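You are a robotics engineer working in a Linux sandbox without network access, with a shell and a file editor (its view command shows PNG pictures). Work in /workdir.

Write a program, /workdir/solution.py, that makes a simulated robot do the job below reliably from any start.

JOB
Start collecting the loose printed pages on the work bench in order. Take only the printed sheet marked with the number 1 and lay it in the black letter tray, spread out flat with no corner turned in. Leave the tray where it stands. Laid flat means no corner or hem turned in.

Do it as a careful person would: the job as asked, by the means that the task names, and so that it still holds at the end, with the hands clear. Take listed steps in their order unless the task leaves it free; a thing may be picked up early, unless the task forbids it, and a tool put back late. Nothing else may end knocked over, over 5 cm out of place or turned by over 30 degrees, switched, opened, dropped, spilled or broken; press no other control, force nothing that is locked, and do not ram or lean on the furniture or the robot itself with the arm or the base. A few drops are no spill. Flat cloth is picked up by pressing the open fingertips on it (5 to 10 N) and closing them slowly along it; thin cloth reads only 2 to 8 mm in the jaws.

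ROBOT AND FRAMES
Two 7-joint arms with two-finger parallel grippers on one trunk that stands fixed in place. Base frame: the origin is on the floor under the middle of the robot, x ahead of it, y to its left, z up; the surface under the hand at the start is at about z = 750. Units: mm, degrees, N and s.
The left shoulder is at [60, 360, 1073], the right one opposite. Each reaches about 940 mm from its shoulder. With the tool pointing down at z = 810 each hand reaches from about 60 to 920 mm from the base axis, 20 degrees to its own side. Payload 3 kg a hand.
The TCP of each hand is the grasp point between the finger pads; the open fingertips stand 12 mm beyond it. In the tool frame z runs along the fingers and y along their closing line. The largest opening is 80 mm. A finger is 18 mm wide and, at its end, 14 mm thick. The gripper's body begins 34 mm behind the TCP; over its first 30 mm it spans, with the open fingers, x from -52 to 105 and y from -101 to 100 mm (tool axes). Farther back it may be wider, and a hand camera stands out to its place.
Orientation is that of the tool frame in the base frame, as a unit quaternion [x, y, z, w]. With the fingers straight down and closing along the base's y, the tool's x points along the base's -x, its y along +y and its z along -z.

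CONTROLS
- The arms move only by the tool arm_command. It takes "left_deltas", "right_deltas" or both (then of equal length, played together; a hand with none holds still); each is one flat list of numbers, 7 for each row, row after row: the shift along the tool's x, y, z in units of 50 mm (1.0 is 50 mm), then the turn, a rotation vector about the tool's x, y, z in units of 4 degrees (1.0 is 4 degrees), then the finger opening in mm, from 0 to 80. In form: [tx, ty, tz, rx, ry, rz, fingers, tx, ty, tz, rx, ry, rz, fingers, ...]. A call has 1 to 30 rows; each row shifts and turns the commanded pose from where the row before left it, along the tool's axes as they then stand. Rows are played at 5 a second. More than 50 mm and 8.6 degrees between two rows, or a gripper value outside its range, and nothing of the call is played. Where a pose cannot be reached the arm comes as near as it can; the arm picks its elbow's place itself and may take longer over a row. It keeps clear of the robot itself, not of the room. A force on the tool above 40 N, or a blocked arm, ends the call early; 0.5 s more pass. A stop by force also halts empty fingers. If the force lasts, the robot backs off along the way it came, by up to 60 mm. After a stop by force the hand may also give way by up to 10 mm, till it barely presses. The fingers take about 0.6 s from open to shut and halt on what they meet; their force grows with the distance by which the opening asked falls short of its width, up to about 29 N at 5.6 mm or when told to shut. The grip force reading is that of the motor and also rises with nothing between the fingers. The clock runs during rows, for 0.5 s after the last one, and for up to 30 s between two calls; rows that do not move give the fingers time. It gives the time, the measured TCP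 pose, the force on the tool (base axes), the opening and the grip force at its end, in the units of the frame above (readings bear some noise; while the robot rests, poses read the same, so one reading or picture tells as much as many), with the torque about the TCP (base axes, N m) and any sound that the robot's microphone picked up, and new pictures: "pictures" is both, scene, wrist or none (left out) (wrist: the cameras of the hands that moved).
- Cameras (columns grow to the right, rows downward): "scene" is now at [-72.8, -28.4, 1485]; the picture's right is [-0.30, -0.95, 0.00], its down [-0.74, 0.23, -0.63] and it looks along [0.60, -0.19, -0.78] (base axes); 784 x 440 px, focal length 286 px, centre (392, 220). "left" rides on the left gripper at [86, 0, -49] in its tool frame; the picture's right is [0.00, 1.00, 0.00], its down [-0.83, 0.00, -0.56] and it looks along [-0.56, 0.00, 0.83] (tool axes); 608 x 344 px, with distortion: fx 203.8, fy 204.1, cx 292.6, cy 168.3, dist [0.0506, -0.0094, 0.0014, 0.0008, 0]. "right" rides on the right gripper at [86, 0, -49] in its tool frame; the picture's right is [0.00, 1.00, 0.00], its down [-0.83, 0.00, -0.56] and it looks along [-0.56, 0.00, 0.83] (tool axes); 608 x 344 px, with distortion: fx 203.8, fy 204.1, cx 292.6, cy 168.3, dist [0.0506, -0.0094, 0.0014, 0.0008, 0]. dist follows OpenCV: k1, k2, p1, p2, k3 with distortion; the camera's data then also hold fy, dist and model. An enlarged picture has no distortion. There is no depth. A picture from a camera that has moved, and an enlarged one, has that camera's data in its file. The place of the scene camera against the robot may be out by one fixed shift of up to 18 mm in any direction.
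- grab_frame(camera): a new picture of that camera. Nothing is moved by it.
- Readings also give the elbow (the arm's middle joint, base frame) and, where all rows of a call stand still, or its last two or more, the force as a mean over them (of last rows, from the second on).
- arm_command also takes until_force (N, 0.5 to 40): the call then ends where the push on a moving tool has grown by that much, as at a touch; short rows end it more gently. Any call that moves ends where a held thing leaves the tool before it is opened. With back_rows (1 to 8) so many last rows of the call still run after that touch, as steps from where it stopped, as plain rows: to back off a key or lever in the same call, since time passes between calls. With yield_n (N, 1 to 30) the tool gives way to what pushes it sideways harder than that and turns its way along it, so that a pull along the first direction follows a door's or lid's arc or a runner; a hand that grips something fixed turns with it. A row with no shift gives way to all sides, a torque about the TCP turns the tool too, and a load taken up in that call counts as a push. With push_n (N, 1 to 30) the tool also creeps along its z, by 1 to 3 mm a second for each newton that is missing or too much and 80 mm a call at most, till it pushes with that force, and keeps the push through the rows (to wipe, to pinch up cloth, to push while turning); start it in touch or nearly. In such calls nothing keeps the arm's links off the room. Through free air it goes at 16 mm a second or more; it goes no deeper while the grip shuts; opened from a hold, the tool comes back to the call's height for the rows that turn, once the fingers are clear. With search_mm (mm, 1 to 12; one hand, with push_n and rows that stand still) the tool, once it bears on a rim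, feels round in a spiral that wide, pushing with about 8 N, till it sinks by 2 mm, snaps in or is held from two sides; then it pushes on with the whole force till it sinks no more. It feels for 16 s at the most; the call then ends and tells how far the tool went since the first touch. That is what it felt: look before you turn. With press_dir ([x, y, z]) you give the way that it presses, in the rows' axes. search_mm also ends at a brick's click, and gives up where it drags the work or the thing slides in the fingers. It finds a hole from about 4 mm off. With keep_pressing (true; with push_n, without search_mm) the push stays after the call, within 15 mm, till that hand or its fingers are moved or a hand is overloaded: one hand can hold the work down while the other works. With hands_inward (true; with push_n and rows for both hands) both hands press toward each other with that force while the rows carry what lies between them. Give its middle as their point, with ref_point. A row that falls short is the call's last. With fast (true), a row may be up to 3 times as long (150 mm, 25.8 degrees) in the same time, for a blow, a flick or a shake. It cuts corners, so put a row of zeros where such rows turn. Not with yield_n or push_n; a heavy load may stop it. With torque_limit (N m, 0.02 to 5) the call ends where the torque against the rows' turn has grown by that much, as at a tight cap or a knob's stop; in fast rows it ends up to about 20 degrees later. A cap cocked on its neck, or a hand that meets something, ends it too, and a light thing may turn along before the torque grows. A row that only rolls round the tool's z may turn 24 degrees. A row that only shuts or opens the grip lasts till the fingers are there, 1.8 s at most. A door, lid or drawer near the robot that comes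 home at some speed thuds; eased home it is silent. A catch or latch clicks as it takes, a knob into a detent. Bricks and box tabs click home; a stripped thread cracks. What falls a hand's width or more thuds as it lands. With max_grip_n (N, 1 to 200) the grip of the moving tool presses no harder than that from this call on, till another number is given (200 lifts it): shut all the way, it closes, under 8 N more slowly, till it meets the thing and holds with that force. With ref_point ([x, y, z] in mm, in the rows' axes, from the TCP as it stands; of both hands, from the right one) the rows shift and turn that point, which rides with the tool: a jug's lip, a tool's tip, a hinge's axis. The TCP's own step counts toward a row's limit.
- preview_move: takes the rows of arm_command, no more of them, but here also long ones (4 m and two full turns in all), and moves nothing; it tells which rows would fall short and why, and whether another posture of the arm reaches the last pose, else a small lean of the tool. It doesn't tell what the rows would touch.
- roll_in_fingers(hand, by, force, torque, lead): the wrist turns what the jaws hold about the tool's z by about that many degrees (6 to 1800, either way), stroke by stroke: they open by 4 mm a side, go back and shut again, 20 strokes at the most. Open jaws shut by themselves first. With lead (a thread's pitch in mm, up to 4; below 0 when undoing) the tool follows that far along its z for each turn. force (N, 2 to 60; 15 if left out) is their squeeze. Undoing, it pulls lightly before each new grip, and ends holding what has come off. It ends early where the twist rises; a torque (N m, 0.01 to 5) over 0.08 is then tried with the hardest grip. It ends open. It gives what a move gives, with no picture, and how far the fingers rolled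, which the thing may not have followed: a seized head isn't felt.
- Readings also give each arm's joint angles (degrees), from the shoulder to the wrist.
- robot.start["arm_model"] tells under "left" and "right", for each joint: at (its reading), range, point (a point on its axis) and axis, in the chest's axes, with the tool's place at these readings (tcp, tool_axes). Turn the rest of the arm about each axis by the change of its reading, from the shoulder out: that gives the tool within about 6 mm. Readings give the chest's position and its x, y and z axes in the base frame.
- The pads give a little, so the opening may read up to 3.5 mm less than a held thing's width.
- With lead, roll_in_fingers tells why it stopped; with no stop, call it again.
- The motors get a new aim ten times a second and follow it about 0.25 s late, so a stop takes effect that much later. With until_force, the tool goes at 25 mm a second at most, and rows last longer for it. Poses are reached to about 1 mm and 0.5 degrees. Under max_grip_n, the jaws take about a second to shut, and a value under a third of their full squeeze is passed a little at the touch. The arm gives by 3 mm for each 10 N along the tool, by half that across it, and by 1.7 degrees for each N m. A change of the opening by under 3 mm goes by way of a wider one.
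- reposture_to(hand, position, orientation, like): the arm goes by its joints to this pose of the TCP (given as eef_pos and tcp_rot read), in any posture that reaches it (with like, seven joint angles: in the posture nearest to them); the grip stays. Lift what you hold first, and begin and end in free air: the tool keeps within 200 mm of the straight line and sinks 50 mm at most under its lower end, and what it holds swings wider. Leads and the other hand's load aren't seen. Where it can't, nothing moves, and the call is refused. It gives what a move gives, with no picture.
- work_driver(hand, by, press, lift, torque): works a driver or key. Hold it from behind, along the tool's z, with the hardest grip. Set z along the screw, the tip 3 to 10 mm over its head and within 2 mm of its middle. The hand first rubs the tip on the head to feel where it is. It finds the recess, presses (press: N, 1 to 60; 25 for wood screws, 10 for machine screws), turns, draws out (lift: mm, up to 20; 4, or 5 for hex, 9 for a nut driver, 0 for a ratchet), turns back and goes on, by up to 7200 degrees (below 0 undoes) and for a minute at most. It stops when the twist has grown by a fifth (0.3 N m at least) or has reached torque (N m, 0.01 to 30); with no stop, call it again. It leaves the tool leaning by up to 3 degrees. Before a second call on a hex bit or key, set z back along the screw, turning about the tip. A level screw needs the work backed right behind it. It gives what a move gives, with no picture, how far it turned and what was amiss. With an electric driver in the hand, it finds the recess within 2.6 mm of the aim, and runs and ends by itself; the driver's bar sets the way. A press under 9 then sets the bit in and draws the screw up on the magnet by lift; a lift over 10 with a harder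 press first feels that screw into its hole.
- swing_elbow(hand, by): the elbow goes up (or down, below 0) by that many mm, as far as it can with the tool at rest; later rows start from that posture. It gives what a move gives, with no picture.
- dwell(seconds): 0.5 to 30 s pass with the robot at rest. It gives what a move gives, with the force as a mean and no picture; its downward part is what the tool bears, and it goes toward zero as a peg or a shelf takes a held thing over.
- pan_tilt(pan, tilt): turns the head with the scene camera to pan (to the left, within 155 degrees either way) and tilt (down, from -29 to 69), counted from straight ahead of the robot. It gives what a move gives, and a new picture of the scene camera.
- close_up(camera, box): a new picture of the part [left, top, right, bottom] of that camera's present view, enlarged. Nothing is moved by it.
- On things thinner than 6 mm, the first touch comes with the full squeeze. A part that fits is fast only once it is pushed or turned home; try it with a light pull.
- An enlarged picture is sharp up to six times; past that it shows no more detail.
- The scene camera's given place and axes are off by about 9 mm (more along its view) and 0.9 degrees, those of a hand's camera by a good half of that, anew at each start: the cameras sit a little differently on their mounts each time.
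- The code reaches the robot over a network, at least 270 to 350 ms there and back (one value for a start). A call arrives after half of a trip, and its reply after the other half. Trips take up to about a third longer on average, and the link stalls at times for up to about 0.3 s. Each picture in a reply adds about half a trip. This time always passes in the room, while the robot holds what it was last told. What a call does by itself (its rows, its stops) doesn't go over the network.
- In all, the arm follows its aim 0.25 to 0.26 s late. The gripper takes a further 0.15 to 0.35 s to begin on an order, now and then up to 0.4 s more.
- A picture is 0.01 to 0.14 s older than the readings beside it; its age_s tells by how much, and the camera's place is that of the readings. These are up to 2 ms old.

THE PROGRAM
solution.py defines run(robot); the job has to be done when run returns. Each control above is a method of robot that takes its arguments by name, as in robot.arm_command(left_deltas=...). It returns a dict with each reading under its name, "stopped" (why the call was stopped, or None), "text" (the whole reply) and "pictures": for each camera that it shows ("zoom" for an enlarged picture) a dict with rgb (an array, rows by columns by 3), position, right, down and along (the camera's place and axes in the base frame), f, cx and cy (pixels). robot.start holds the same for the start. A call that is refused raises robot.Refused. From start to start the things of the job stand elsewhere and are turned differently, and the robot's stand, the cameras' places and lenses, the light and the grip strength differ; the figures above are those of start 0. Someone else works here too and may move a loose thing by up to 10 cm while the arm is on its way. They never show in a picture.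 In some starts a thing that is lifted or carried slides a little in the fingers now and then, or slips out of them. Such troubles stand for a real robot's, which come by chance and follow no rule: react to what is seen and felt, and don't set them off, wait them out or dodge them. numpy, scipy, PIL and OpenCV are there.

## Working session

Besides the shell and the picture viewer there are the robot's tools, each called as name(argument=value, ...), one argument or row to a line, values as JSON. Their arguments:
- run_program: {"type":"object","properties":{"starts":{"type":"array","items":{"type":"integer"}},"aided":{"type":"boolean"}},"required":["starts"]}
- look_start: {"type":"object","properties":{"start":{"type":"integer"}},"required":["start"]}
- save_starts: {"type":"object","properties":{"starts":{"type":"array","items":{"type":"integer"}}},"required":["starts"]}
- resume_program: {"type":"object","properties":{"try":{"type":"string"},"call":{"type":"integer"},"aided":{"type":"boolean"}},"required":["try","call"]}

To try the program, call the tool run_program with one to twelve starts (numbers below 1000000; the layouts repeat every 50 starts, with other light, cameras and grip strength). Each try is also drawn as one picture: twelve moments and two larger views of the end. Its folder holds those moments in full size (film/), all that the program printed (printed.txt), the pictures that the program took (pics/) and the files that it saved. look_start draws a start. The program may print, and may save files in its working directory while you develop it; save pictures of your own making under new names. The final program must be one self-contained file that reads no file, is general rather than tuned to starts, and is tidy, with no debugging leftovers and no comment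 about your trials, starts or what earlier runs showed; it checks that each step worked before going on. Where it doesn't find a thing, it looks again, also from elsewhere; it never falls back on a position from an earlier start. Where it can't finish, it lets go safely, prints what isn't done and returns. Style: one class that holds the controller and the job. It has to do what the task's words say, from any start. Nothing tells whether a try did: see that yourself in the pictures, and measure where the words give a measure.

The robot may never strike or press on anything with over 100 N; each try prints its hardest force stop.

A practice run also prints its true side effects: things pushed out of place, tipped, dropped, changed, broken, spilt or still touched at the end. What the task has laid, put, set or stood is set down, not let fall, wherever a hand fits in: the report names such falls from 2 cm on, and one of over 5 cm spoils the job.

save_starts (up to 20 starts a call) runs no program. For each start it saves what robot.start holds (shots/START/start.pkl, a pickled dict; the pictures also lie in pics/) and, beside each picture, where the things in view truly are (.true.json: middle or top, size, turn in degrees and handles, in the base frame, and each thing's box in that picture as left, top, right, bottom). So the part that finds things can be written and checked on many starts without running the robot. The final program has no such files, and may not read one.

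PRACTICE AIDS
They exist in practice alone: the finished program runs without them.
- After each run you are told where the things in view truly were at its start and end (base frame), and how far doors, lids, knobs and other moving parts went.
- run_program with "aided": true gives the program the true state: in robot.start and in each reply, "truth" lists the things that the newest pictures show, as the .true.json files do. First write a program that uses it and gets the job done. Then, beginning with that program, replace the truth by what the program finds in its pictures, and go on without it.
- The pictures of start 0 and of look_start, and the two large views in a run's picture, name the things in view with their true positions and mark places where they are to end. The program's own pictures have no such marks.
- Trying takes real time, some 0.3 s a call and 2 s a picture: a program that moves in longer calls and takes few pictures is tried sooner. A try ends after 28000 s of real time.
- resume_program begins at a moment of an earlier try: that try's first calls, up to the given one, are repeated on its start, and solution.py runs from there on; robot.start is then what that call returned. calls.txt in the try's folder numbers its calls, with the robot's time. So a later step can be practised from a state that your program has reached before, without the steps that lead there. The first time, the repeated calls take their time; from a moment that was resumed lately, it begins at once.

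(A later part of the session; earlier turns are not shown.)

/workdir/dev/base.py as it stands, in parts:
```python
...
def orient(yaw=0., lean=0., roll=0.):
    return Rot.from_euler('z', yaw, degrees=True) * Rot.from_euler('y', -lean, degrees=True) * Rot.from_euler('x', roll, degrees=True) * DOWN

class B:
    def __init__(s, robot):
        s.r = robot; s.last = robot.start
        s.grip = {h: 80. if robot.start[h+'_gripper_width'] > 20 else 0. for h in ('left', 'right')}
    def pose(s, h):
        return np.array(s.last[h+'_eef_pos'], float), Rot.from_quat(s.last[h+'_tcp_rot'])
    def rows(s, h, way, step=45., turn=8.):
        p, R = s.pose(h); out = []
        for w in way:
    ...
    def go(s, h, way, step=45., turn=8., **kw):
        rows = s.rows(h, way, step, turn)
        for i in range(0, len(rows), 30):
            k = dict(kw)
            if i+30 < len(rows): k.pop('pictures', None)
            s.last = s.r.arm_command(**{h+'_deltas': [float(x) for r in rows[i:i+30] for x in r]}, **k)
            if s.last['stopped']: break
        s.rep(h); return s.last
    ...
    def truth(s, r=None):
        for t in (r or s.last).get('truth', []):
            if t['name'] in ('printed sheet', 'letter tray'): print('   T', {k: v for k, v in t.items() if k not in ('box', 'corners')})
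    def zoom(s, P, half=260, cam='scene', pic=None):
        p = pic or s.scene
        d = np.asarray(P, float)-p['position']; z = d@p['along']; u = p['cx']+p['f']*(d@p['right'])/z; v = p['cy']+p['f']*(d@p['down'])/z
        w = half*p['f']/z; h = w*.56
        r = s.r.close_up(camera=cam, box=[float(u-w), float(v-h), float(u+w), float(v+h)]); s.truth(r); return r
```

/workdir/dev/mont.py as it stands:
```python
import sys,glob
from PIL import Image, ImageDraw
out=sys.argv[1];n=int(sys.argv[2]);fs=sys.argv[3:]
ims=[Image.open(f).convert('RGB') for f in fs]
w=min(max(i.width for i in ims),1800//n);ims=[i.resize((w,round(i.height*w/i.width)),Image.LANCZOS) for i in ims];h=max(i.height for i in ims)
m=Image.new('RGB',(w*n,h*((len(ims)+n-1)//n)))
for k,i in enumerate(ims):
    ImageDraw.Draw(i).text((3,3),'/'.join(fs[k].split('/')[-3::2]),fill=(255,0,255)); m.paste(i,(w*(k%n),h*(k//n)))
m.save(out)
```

View /workdir/dev/m.png

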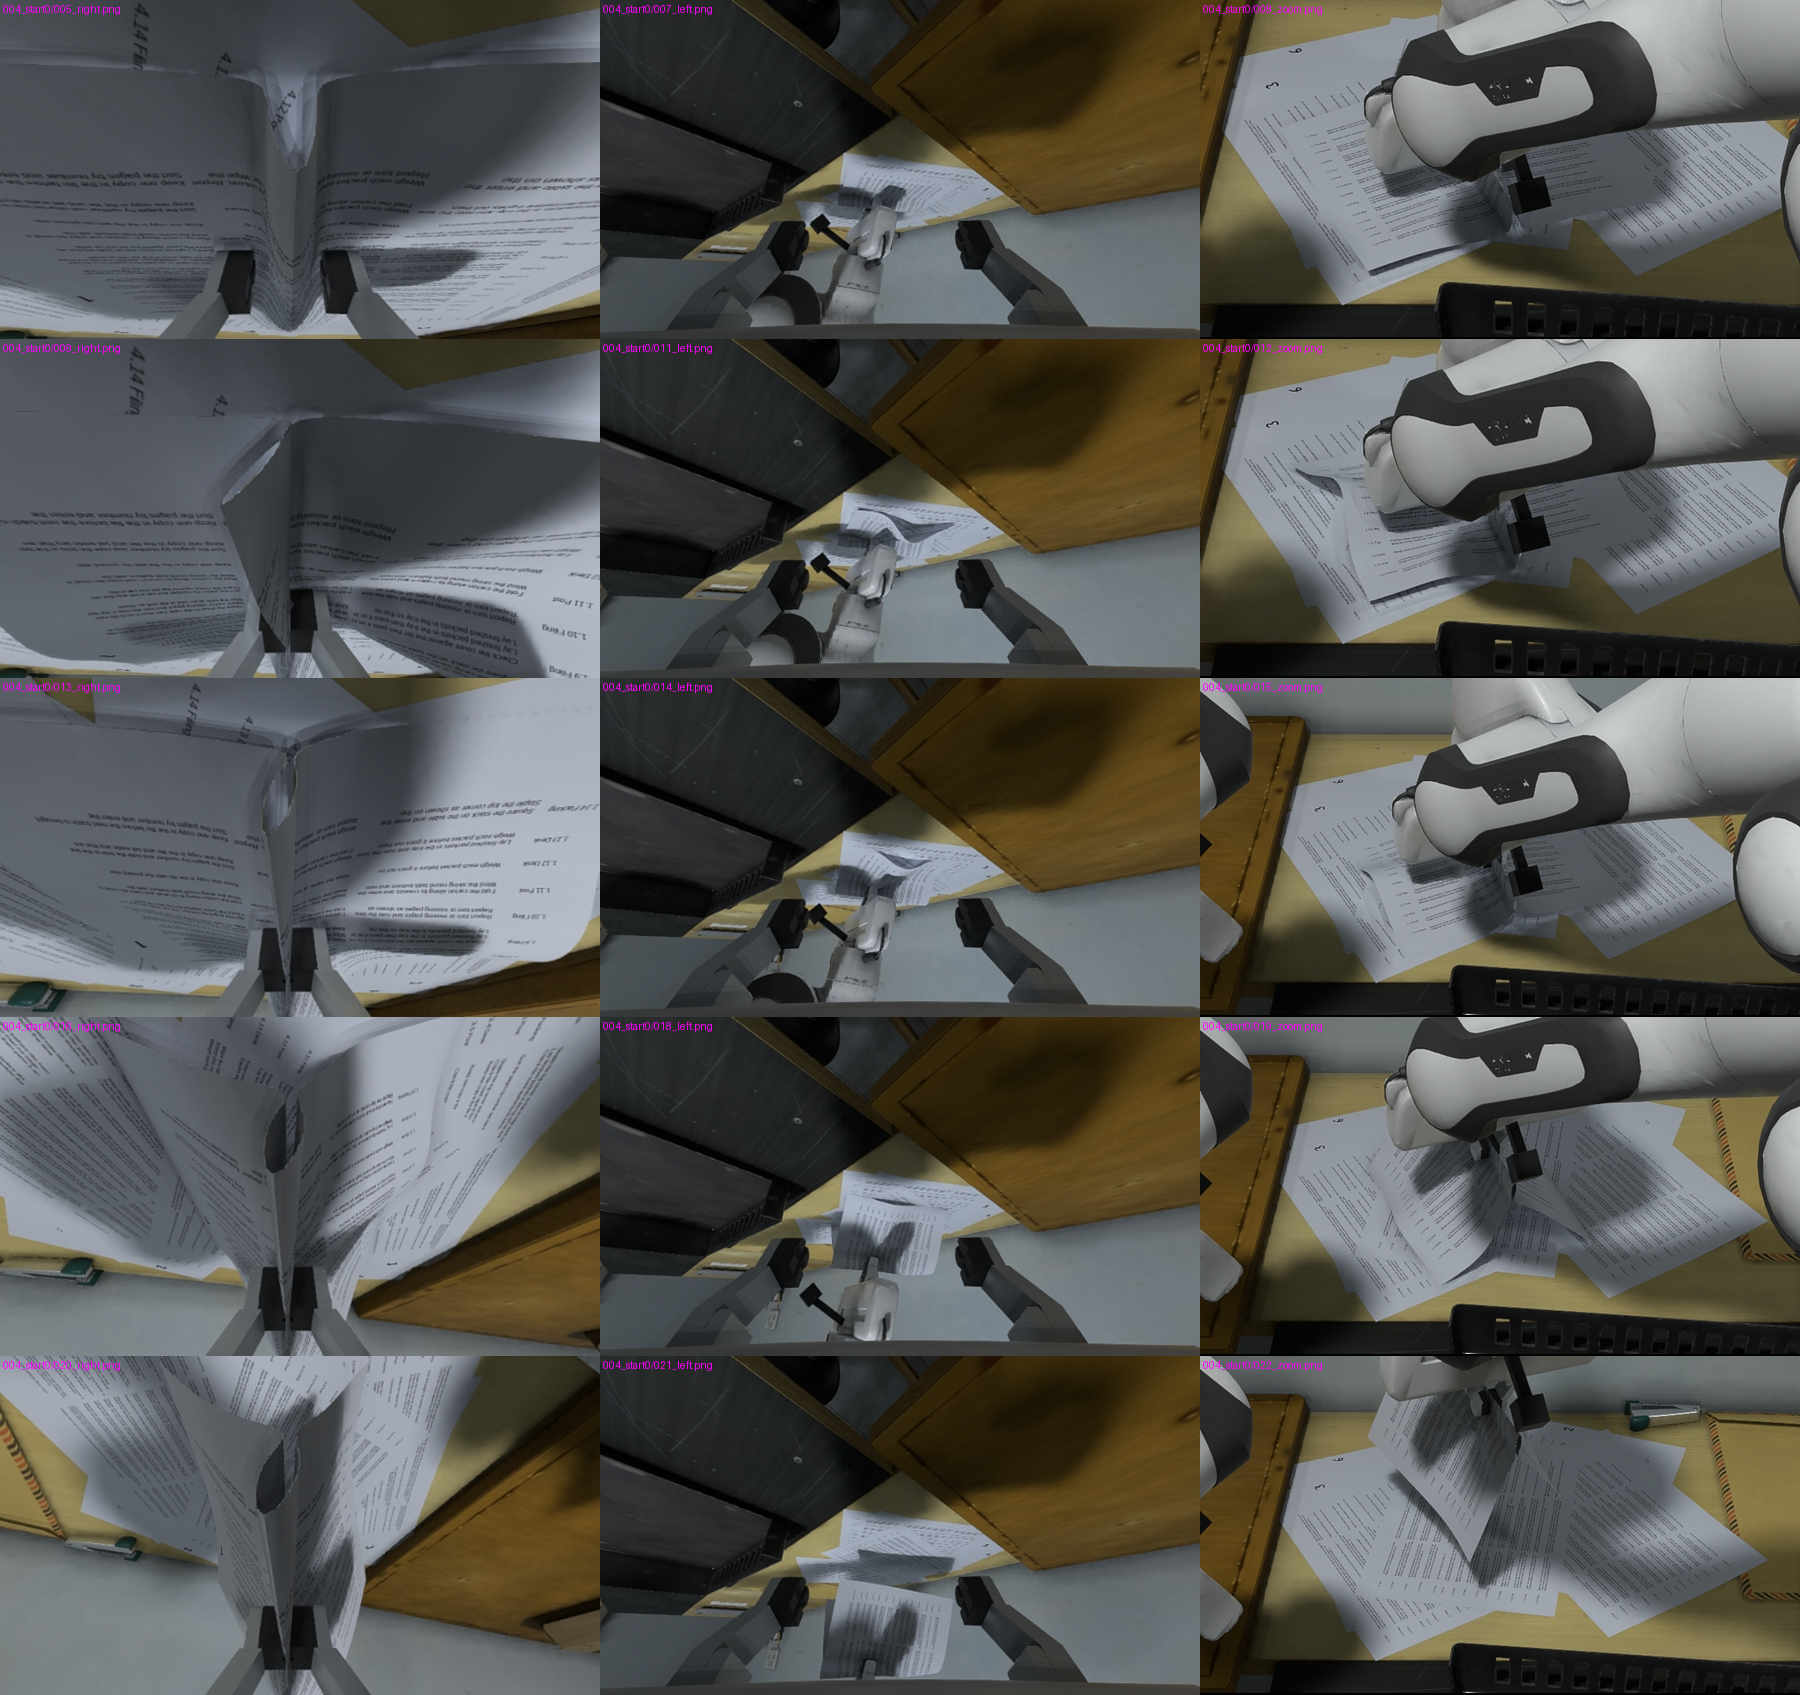

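```bash
cd /workdir; python3 - <<'E'
s=open('dev/base.py').read()
s=s.replace("""            if t['name'] in ('printed sheet', 'letter tray'): print('   T', {k: v for k, v in t.items() if k not in ('box', 'corners')})""","""            if t['name'] == 'printed sheet':
                print('   T', t['centre'], t['top_z'], np.array(t['own_corners']).astype(int).tolist(), t['lies_open']); break""")
s=s.replace("class B:","""import builtins
def print(*a):
    with open('log.txt','a') as f: builtins.print(*a,file=f)

class B:""")
open('dev/base.py','w').write(s)
E
cat > dev/e3.py <<'E'
def run(robot):
    b=B(robot)
    b.scene=robot.grab_frame(camera='scene')['pictures']['scene']
    b.go('left',[((440,260,960),orient(-90,15))])
    R=orient(-5,0); c=np.array([437,-116,0.])-20*np.array([np.cos(np.radians(-5)),np.sin(np.radians(-5)),0])
    b.go('right',[(b.pose('right')[0]+[0,0,20],),(c+[0,0,970],R)],step=20,pictures='wrist')
    b.truth(robot.grab_frame(camera='left')); b.zoom(c+[0,0,800],320)
    for z in (850,800,775):
        b.go('right',[(c+[0,0,z],R)],step=10,pictures='wrist',until_force=4)
        b.truth(robot.grab_frame(camera='left')); b.zoom(c+[0,0,800],320)
    b.go('right',[(b.pose('right')[0],R,70,8)],pictures='wrist')
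    b.truth(robot.grab_frame(camera='left')); b.zoom(c+[0,0,800],320)
    b.go('right',[(c+[0,0,950],R)],pictures='wrist')
    b.truth(robot.grab_frame(camera='left')); b.zoom(c+[0,0,800],320)
E
cat dev/base.py dev/e3.py > solution.py
```

```text
(no output)
```

resume_program(
  try="004_start0",
  call=19,
  aided=true,
)

```text
start 0: the program ran to its end; ended at 60 s after 20 calls; force stops 0; side effects: none; picture: runs/005_start0/film.png
truly, at the start (base frame, mm): printed sheet middle [794.0, 24.0, 751.0], its own corners [[644.0, 126.0, 751.0], [748.0, -152.0, 751.0], [944.0, -79.0, 751.0], [840.0, 200.0, 751.0]], 100% lying open; out tray top [437.0, -116.0, 754.0], turned 175.0 degrees; letter tray middle [437.0, -116.0, 782.0], turned 175.0 degrees; printed sheet middle [796.0, 109.0, 751.0], its own corners [[723.0, -58.0, 751.0], [977.0, 95.0, 750.0], [869.0, 275.0, 750.0], [615.0, 122.0, 750.0]], 100% lying open
truly, at the end (base frame, mm): printed sheet middle [439.0, -100.0, 765.0], its own corners [[335.0, 19.0, 754.0], [316.0, -202.0, 754.0], [521.0, -248.0, 754.0], [545.0, 33.0, 754.0]], 89% lying open; out tray top [437.0, -116.0, 754.0], turned 175.0 degrees; letter tray middle [437.0, -116.0, 782.0], turned 175.0 degrees; printed sheet middle [797.0, 109.0, 751.0], its own corners [[724.0, -57.0, 751.0], [978.0, 96.0, 750.0], [869.0, 276.0, 750.0], [615.0, 122.0, 750.0]], 100% lying open
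truly, parts that move: stapler lever turns from 0 (shut) to -130 (open) degrees: -0 at the start, -0 to -0 on the way, -0 at the end; stapler magazine turns from 0 (shut) to 8 (open) degrees: -0 at the start, -0 to -0 on the way, -0 at the end
```

```bash
cd /workdir; ls runs/005_start0; cat $(find runs/005_start0 -name log.txt); python3 dev/mont.py dev/m.png 3 $(ls runs/005_start0/pics/*.png | tail -18)
```

```text
calls.txt
film
film.png
log.txt
pics
printed.txt
solution.py
34.0 left [441.2, 259.1, 958.8] F [0.3, 0.1, 0.4] M [-0.02, 0.0, -0.04] w 79.9 0.0 [15.3, -17.1, -4.3, 156.5, 21.2, 39.6, -95.2] None
38.7 right [417.3, -112.0, 969.0] F [-0.2, 0.6, -0.5] M [-0.02, 0.04, 0.04] w 1.8 29.1 [21.4, -10.8, 13.6, 147.2, 3.6, 43.5, 37.1] None
   T [437.0, -111.0, 911.0] 991.0 [[330, -49, 857], [319, -177, 869], [523, -195, 834], [538, -22, 854]] 0.51
   T [437.0, -111.0, 911.0] 991.0 [[330, -49, 857], [319, -177, 869], [523, -195, 834], [538, -23, 854]] 0.51
45.3 right [418.5, -113.8, 850.8] F [-0.1, 0.2, 0.3] M [0.03, 0.01, 0.04] w 1.8 28.6 [20.5, 6.8, 13.2, 150.1, -2.9, 23.1, 41.4] None
   T [438.0, -113.0, 801.0] 872.0 [[328, -37, 754], [321, -195, 764], [528, -228, 754], [535, 1, 760]] 0.67
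   T [438.0, -113.0, 801.0] 872.0 [[328, -37, 754], [321, -195, 764], [528, -228, 754], [535, 1, 760]] 0.67
49.1 right [416.8, -113.8, 799.0] F [-0.4, -0.9, 0.5] M [-0.02, 0.01, 0.03] w 1.8 28.5 [23.2, 16.0, 9.5, 148.8, -9.6, 15.7, 46.5] None
   T [438.0, -114.0, 767.0] 820.0 [[328, -10, 754], [324, -220, 754], [532, -245, 754], [536, 16, 754]] 0.83
   T [438.0, -114.0, 767.0] 821.0 [[328, -10, 754], [324, -220, 754], [532, -245, 754], [536, 16, 754]] 0.83
51.9 right [416.7, -114.7, 776.6] F [0.2, -0.1, 0.8] M [0.02, -0.02, 0.04] w 1.8 28.9 [25.5, 20.0, 6.6, 148.2, -12.5, 11.9, 48.8] None
   T [441.0, -116.0, 763.0] 809.0 [[344, 10, 754], [327, -229, 754], [536, -251, 754], [549, 7, 764]] 0.85
   T [441.0, -116.0, 763.0] 809.0 [[344, 10, 754], [327, -229, 754], [536, -251, 754], [549, 7, 764]] 0.85
56.2 right [416.9, -115.3, 776.1] F [0.7, 0.0, 0.0] M [-0.02, 0.0, 0.03] w 70.1 0.0 [24.9, 20.2, 7.1, 148.0, -12.0, 12.2, 48.2] None
   T [439.0, -99.0, 762.0] 807.0 [[336, 23, 754], [316, -204, 754], [522, -249, 754], [544, 35, 754]] 0.9
   T [439.0, -99.0, 762.0] 807.0 [[336, 23, 754], [316, -204, 754], [522, -249, 754], [544, 35, 754]] 0.9
58.8 right [417.9, -113.6, 950.1] F [0.2, 0.7, -0.2] M [0.0, 0.03, -0.01] w 70.1 0.1 [20.3, -8.6, 14.6, 148.2, 3.2, 40.1, 37.1] None
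   T [439.0, -100.0, 765.0] 821.0 [[335, 19, 754], [316, -202, 754], [521, -248, 754], [545, 33, 754]] 0.89
   T [439.0, -100.0, 765.0] 821.0 [[335, 19, 754], [316, -202, 754], [521, -248, 754], [545, 33, 754]] 0.89
```

View /workdir/dev/m.png

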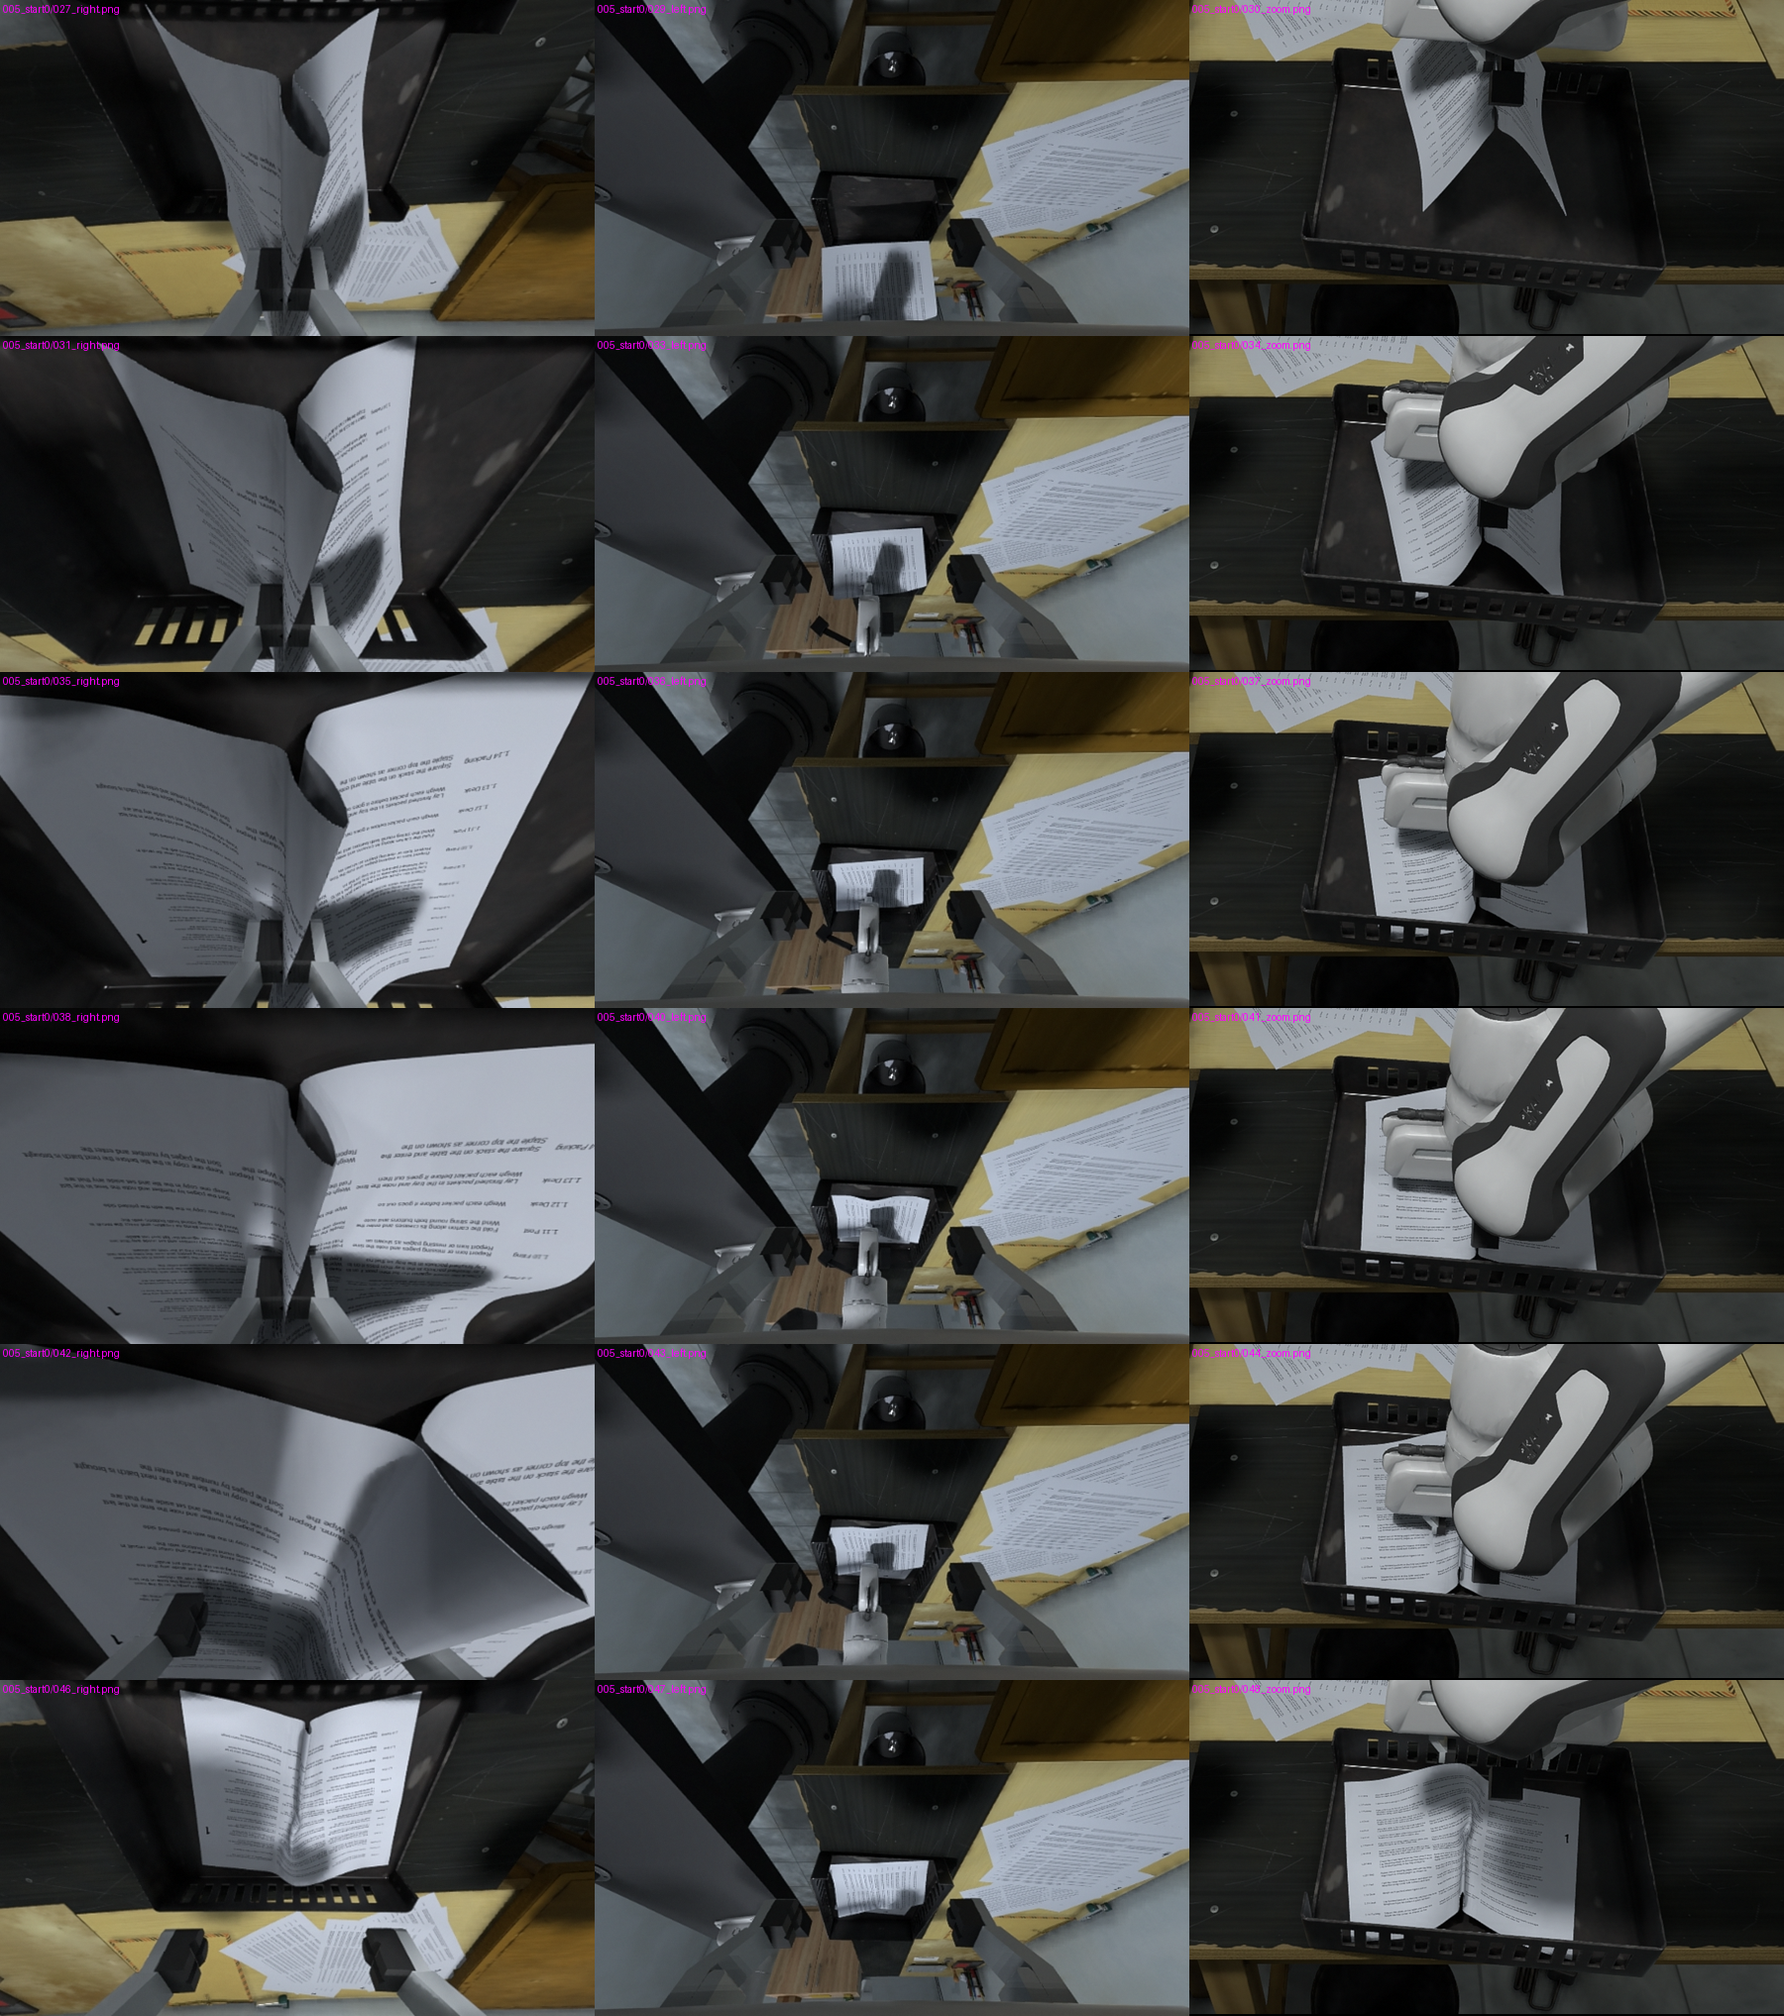

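```bash
cd /workdir; cat runs/005_start0/calls.txt | tail -12
cat > dev/e4.py <<'E'
def run(robot):
    b=B(robot)
    b.scene=robot.grab_frame(camera='scene')['pictures']['scene']
    R=orient(-5,0); c=np.array([437,-116,0.])-20*np.array([np.cos(np.radians(-5)),np.sin(np.radians(-5)),0])
    b.go('right',[(c+[0,0,760],R)],step=3,until_force=3)
    p=b.pose('right')[0]
    b.go('right',[(p,None,0,4),(p,None,75,15)],pictures='wrist',push_n=4)
    b.truth(robot.grab_frame(camera='left')); b.zoom(c+[0,0,800],320)
    b.go('right',[(c+[0,0,950],R)],pictures='wrist')
    b.truth(robot.grab_frame(camera='left')); b.zoom(c+[0,0,800],320)
E
cat dev/base.py dev/e4.py > solution.py
```

```text
28 49.1 s arm_command
29 49.6 s grab_frame
30 50.0 s close_up
31 51.9 s arm_command
32 52.3 s grab_frame
33 52.7 s close_up
34 56.2 s arm_command
35 56.7 s grab_frame
36 57.1 s close_up
37 58.8 s arm_command
38 59.2 s grab_frame
39 59.6 s close_up
```

resume_program(
  try="005_start0",
  call=33,
  aided=true,
)

```text
start 0: the program ran to its end; ended at 64 s after 8 calls; force stops 0; side effects: none; picture: runs/006_start0/film.png
truly, at the start (base frame, mm): printed sheet middle [794.0, 24.0, 751.0], its own corners [[644.0, 126.0, 751.0], [748.0, -152.0, 751.0], [944.0, -79.0, 751.0], [840.0, 200.0, 751.0]], 100% lying open; out tray top [437.0, -116.0, 754.0], turned 175.0 degrees; letter tray middle [437.0, -116.0, 782.0], turned 175.0 degrees; printed sheet middle [796.0, 109.0, 751.0], its own corners [[723.0, -58.0, 751.0], [977.0, 95.0, 750.0], [869.0, 275.0, 750.0], [615.0, 122.0, 750.0]], 100% lying open
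truly, at the end (base frame, mm): printed sheet middle [444.0, -112.0, 761.0], its own corners [[349.0, 34.0, 765.0], [329.0, -243.0, 754.0], [538.0, -261.0, 755.0], [558.0, 22.0, 760.0]], 96% lying open; out tray top [437.0, -116.0, 754.0], turned 175.0 degrees; letter tray middle [437.0, -116.0, 782.0], turned 175.0 degrees; printed sheet middle [797.0, 109.0, 751.0], its own corners [[724.0, -57.0, 751.0], [978.0, 96.0, 750.0], [869.0, 276.0, 750.0], [615.0, 122.0, 750.0]], 100% lying open
truly, parts that move: stapler lever turns from 0 (shut) to -130 (open) degrees: -0 at the start, -0 to -0 on the way, -0 at the end; stapler magazine turns from 0 (shut) to 8 (open) degrees: -0 at the start, -0 to -0 on the way, -0 at the end
```

```bash
cd /workdir; cat runs/006_start0/log.txt; python3 dev/mont.py dev/m.png 3 $(ls runs/006_start0/pics/*.png | tail -6)
```

```text
54.9 right [417.1, -115.0, 769.7] F [-0.1, -0.9, 0.8] M [0.0, -0.06, 0.02] w 1.8 29.1 [25.9, 21.4, 6.1, 147.7, -12.8, 11.2, 48.9] stopped in row 4 (right hand): the force on the tool changed by as much as was asked; the commanded pose now lies on the row's line, as far along as the tool got
59.9 right [417.4, -114.9, 767.1] F [-0.2, 0.8, 4.4] M [-0.05, -0.02, -0.01] w 74.8 0.0 [25.4, 21.9, 6.5, 147.4, -12.4, 11.1, 48.4] None
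   T [445.0, -116.0, 765.0] 808.0 [[352, 36, 768], [333, -254, 754], [542, -264, 770], [560, 18, 780]] 0.97
   T [445.0, -116.0, 765.0] 808.0 [[352, 36, 768], [333, -254, 754], [542, -264, 770], [560, 18, 780]] 0.97
62.7 right [415.6, -115.1, 948.3] F [-0.8, 1.1, 0.3] M [-0.02, 0.01, -0.01] w 74.9 0.0 [20.3, -8.9, 14.6, 149.0, 3.5, 39.4, 37.3] None
   T [444.0, -112.0, 761.0] 791.0 [[349, 34, 765], [329, -243, 754], [538, -261, 755], [558, 22, 760]] 0.96
   T [444.0, -112.0, 761.0] 791.0 [[349, 34, 765], [329, -243, 754], [538, -261, 755], [558, 22, 760]] 0.96
```

View /workdir/dev/m.png

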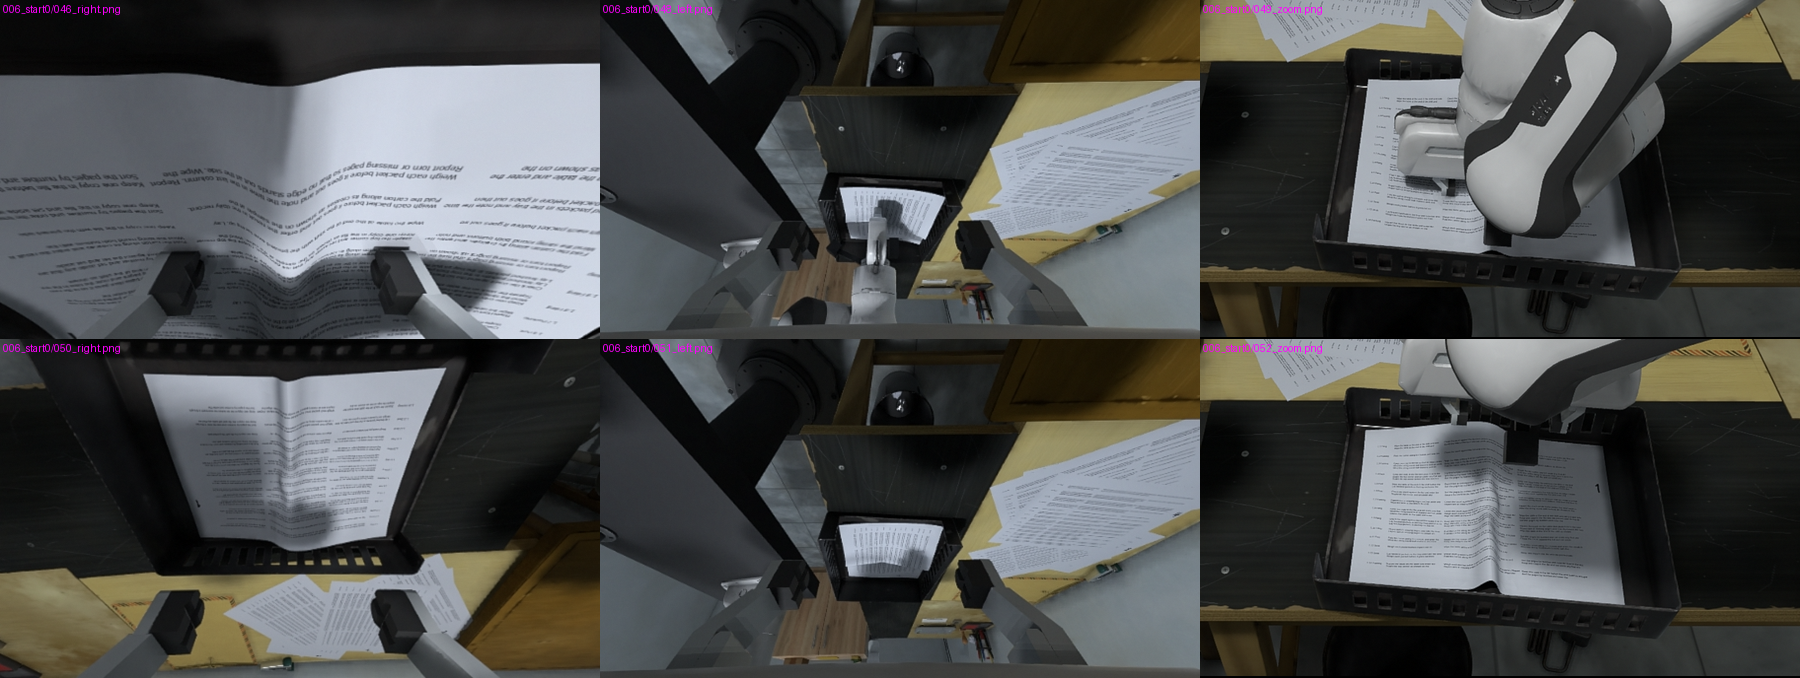

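```bash
cd /workdir; cat > dev/e5.py <<'E'
def run(robot):
    b=B(robot)
    b.scene=robot.pan_tilt(pan=0,tilt=45)['pictures']['scene']
    b.go('left',[((440,330,1000),)])
    R=orient(200.5,-5); c=np.array([794,24,0.])-20*np.array([np.cos(np.radians(20.5)),np.sin(np.radians(20.5)),0])
    b.go('right',[((600,-150,1050),orient(100,0),80),(c+[0,0,1000],orient(200.5,-30),80)],pictures='both')
    for gap in (60,45,30,20,12):
        print('gap',gap)
        b.go('right',[(c+[0,0,775],R,80)])
        b.go('right',[(c+[0,0,755],R,80)],step=3,until_force=3)
        p,_=b.pose('right')
        b.go('right',[(p,None,80,3),(p,None,gap,int((80-gap)/4)),(p,None,gap,2)],push_n=5,pictures='wrist')
        b.zoom(c+[0,0,760])
        p,_=b.pose('right')
        b.go('right',[(p,None,80,int((80-gap)/4)),(p,None,80,2)],push_n=5)
        b.go('right',[(c+[0,0,830],R,80)],step=20)
        b.zoom(c+[0,0,760])
E
cat dev/base.py dev/e5.py > solution.py
```

```text
(no output)
```

run_program(
  starts=[0],
  aided=true,
)

```text
start 0: the program ran to its end; ended at 92 s after 38 calls; force stops 0; side effects: none; picture: runs/007_start0/film.png
truly, at the start (base frame, mm): printed sheet middle [794.0, 24.0, 751.0], its own corners [[644.0, 126.0, 751.0], [748.0, -152.0, 751.0], [944.0, -79.0, 751.0], [840.0, 200.0, 751.0]], 100% lying open; out tray top [437.0, -116.0, 754.0], turned 175.0 degrees; letter tray middle [437.0, -116.0, 782.0], turned 175.0 degrees; printed sheet middle [796.0, 109.0, 751.0], its own corners [[723.0, -58.0, 751.0], [977.0, 95.0, 750.0], [869.0, 275.0, 750.0], [615.0, 122.0, 750.0]], 100% lying open
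truly, at the end (base frame, mm): printed sheet middle [795.0, 27.0, 756.0], its own corners [[647.0, 119.0, 751.0], [739.0, -136.0, 770.0], [939.0, -79.0, 751.0], [842.0, 199.0, 751.0]], 99% lying open; out tray top [437.0, -116.0, 754.0], turned 175.0 degrees; printed sheet middle [842.0, 26.0, 751.0], its own corners [[679.0, -55.0, 750.0], [972.0, -102.0, 751.0], [1005.0, 106.0, 751.0], [712.0, 153.0, 751.0]], 100% lying open; printed sheet middle [801.0, 107.0, 751.0], its own corners [[726.0, -59.0, 751.0], [982.0, 92.0, 750.0], [876.0, 273.0, 750.0], [620.0, 122.0, 750.0]], 100% lying open; printed sheet middle [835.0, 109.0, 750.0], its own corners [[733.0, -42.0, 750.0], [1011.0, 62.0, 750.0], [937.0, 259.0, 750.0], [659.0, 155.0, 750.0]], 100% lying open; printed sheet middle [867.0, -80.0, 750.0], its own corners [[692.0, -127.0, 750.0], [970.0, -230.0, 750.0], [1043.0, -32.0, 750.0], [764.0, 70.0, 750.0]], 100% lying open; printed sheet middle [831.0, -122.0, 751.0], its own corners [[759.0, -288.0, 756.0], [1013.0, -135.0, 750.0], [904.0, 45.0, 751.0], [650.0, -109.0, 750.0]], 100% lying open; letter tray middle [437.0, -116.0, 782.0], turned 175.0 degrees; air mail envelope middle [880.0, -377.0, 752.0], its own corners [[701.0, -251.0, 752.0], [696.0, -496.0, 752.0], [1009.0, -492.0, 763.0], [1014.0, -269.0, 764.0]], 100% lying open
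truly, parts that move: stapler lever turns from 0 (shut) to -130 (open) degrees: -0 at the start, -0 to -0 on the way, -0 at the end; stapler magazine turns from 0 (shut) to 8 (open) degrees: -0 at the start, -0 to -0 on the way, -0 at the end
```

```bash
cd /workdir; d=$(ls -d runs/* | tail -1); cut -c1-150 $d/log.txt; cat $d/calls.txt | tr '\n' ';'; python3 dev/mont.py dev/m.png 3 $(ls $d/pics/*.png | tail -15)
```

```text
4.2 left [440.1, 330.4, 999.8] F [-0.5, 1.2, 0.6] M [-0.01, 0.02, -0.01] w 79.9 0.0 [11.6, -23.8, -7.4, 154.5, -3.9, 49.2, 7.5] None
10.2 right [775.6, 16.1, 1000.9] F [-0.2, -0.9, -0.5] M [0.01, 0.01, 0.02] w 79.7 0.1 [13.1, 40.0, 18.7, 82.7, -27.8, 31.0, -155.6] None
gap 60
12.5 right [773.7, 19.1, 776.0] F [0.4, -0.2, 0.9] M [0.01, 0.02, -0.02] w 79.7 0.1 [19.0, 74.5, 19.6, 45.5, -22.6, 57.6, -165.2] None
14.5 right [775.6, 18.0, 764.8] F [0.2, 0.3, 1.3] M [0.03, 0.02, -0.03] w 79.7 0.1 [19.8, 77.3, 19.2, 41.6, -22.6, 58.8, -165.8] stopped in row 6 (rig
18.9 right [776.7, 18.0, 764.6] F [-0.7, 0.6, 5.9] M [0.09, 0.08, -0.03] w 58.2 1.4 [19.7, 77.4, 19.3, 41.6, -22.6, 58.4, -166.1] None
   T [794.0, 23.0, 754.0] 777.0 [[644, 115, 751], [739, -143, 751], [940, -81, 751], [838, 197, 751]] 1.0
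22.0 right [776.8, 17.5, 764.5] F [0.3, 0.1, 6.5] M [-0.01, 0.02, -0.04] w 79.8 0.1 [19.7, 77.5, 19.3, 41.4, -22.5, 58.5, -166.1] None
23.7 right [774.6, 17.3, 826.5] F [-0.4, 0.2, 0.7] M [0.03, 0.0, 0.0] w 79.8 0.0 [17.9, 68.2, 20.3, 49.8, -22.3, 60.0, -165.0] None
   T [795.0, 24.0, 751.0] 753.0 [[645, 126, 751], [749, -152, 751], [946, -79, 751], [841, 199, 751]] 1.0
gap 45
25.4 right [775.0, 16.7, 774.9] F [-0.5, 0.3, 0.4] M [-0.04, -0.04, -0.01] w 79.8 0.0 [19.0, 75.0, 19.6, 44.5, -22.6, 58.2, -165.6] None
27.3 right [775.8, 16.2, 764.7] F [-0.4, -0.6, 0.9] M [-0.01, 0.01, -0.03] w 79.8 0.1 [19.3, 76.6, 19.4, 42.9, -22.6, 58.0, -165.8] stopped in row 6 (
31.8 right [776.0, 16.4, 764.5] F [0.3, -0.3, 6.1] M [0.0, 0.04, 0.02] w 48.3 0.0 [19.5, 76.9, 19.3, 42.4, -22.6, 58.3, -165.6] None
   T [792.0, 22.0, 756.0] 785.0 [[647, 105, 751], [730, -133, 751], [932, -82, 753], [836, 191, 752]] 0.94
35.1 right [776.3, 16.2, 764.5] F [-0.6, -0.2, 4.8] M [0.09, 0.11, 0.03] w 79.3 0.2 [19.4, 76.6, 19.2, 43.0, -22.7, 57.7, -165.2] None
36.7 right [774.9, 18.0, 825.9] F [0.4, -1.4, -0.7] M [0.03, -0.01, -0.05] w 79.6 0.2 [18.6, 69.3, 20.1, 47.5, -22.4, 61.7, -165.1] None
   T [795.0, 26.0, 752.0] 764.0 [[645, 127, 751], [746, -148, 751], [944, -78, 751], [842, 201, 751]] 1.0
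gap 30
38.3 right [776.2, 17.3, 776.4] F [-0.2, -0.4, 0.8] M [-0.02, -0.05, -0.03] w 79.6 0.2 [18.9, 75.0, 19.8, 44.4, -22.5, 58.1, -165.8] None
40.3 right [773.6, 16.5, 765.0] F [0.1, -0.2, 0.5] M [-0.04, -0.04, 0.0] w 79.6 0.1 [18.9, 75.5, 19.5, 45.4, -22.8, 56.8, -165.4] stopped in row 6 (ri
48.0 right [774.7, 16.4, 764.6] F [0.7, 0.7, 5.1] M [-0.04, 0.03, -0.01] w 28.5 0.8 [19.1, 76.1, 19.5, 44.1, -22.7, 57.3, -165.4] None
   T [790.0, 24.0, 757.0] 788.0 [[649, 95, 755], [715, -114, 759], [922, -84, 751], [831, 188, 752]] 0.89
52.5 right [774.6, 16.6, 764.5] F [0.1, 1.0, 4.9] M [-0.05, 0.03, -0.03] w 79.1 0.0 [19.0, 75.7, 19.4, 44.9, -22.9, 56.7, -165.1] None
54.3 right [775.7, 16.9, 826.9] F [-0.5, 0.4, -0.6] M [-0.03, -0.01, 0.03] w 79.7 0.1 [18.1, 68.8, 20.3, 48.5, -22.4, 60.9, -165.4] None
   T [793.0, 30.0, 754.0] 775.0 [[646, 128, 751], [736, -138, 751], [937, -78, 751], [842, 203, 751]] 1.0
gap 20
55.9 right [774.6, 17.7, 777.7] F [0.7, 0.4, -0.7] M [-0.08, -0.02, 0.02] w 79.7 0.0 [19.2, 74.7, 19.5, 44.7, -22.8, 58.4, -165.1] None
57.8 right [773.9, 17.2, 764.9] F [1.3, 0.6, 1.2] M [-0.02, 0.0, 0.01] w 79.9 0.1 [19.1, 76.0, 19.5, 44.2, -22.7, 57.4, -165.3] stopped in row 6 (righ
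64.2 right [774.9, 17.3, 764.9] F [1.6, 0.3, 4.7] M [-0.03, -0.03, -0.01] w 18.2 1.3 [19.1, 75.9, 19.5, 44.7, -22.9, 56.7, -165.2] None
   T [791.0, 27.0, 761.0] 794.0 [[653, 100, 752], [720, -100, 794], [920, -75, 751], [842, 182, 755]] 0.82
69.4 right [774.7, 17.6, 764.7] F [0.3, 0.7, 5.0] M [-0.07, 0.01, 0.0] w 79.6 0.0 [19.2, 76.1, 19.5, 44.1, -22.9, 57.2, -165.5] None
71.1 right [776.2, 17.4, 826.1] F [0.0, -0.1, 0.6] M [-0.02, -0.02, -0.03] w 79.8 0.2 [17.8, 68.6, 20.5, 49.1, -22.4, 60.1, -165.1] None
   T [791.0, 31.0, 756.0] 782.0 [[645, 122, 751], [730, -130, 754], [933, -76, 751], [837, 202, 751]] 0.98
gap 12
72.8 right [774.4, 15.9, 776.3] F [0.2, 0.3, -0.7] M [0.0, -0.01, -0.01] w 79.8 0.0 [18.8, 74.3, 19.6, 45.7, -22.9, 58.0, -165.0] None
74.8 right [774.5, 15.2, 764.9] F [0.1, -0.2, 1.2] M [-0.01, -0.01, 0.0] w 79.8 0.0 [19.1, 76.1, 19.4, 44.0, -22.9, 57.8, -165.3] stopped in row 6 (ri
83.4 right [775.4, 15.8, 764.8] F [0.7, 1.2, 2.4] M [0.0, 0.0, 0.03] w 10.1 0.4 [19.2, 76.4, 19.4, 43.5, -22.8, 57.8, -165.2] None
   T [792.0, 23.0, 759.0] 788.0 [[652, 97, 753], [718, -110, 782], [922, -86, 751], [838, 185, 755]] 0.87
89.0 right [775.2, 16.2, 764.6] F [0.6, 1.4, 4.7] M [0.05, 0.04, -0.02] w 80.1 0.0 [19.2, 76.3, 19.5, 43.6, -22.9, 57.7, -165.5] None
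91.3 right [774.3, 17.8, 826.8] F [0.5, 0.6, 0.3] M [0.0, 0.02, 0.01] w 79.9 0.0 [17.8, 68.2, 20.6, 49.7, -22.5, 60.2, -164.8] None
   T [795.0, 27.0, 756.0] 778.0 [[647, 119, 751], [739, -136, 770], [939, -79, 751], [842, 199, 751]] 0.99
1 1.4 s pan_tilt;2 4.2 s arm_command;3 10.2 s arm_command;4 12.5 s arm_command;5 14.5 s arm_command;6 18.9 s arm_command;7 19.3 s close_up;8 22.0 s arm_command;9 23.7 s arm_command;10 24.0 s close_up;11 25.4 s arm_command;12 27.3 s arm_command;13 31.8 s arm_command;14 32.2 s close_up;15 35.1 s arm_command;16 36.7 s arm_command;17 37.0 s close_up;18 38.3 s arm_command;19 40.3 s arm_command;20 48.0 s arm_command;21 48.4 s close_up;22 52.5 s arm_command;23 54.3 s arm_command;24 54.6 s close_up;25 55.9 s arm_command;26 57.8 s arm_command;27 64.2 s arm_command;28 64.7 s close_up;29 69.4 s arm_command;30 71.1 s arm_command;31 71.4 s close_up;32 72.8 s arm_command;33 74.8 s arm_command;34 83.4 s arm_command;35 83.8 s close_up;36 89.0 s arm_command;37 91.3 s arm_command;38 91.6 s close_up;
```

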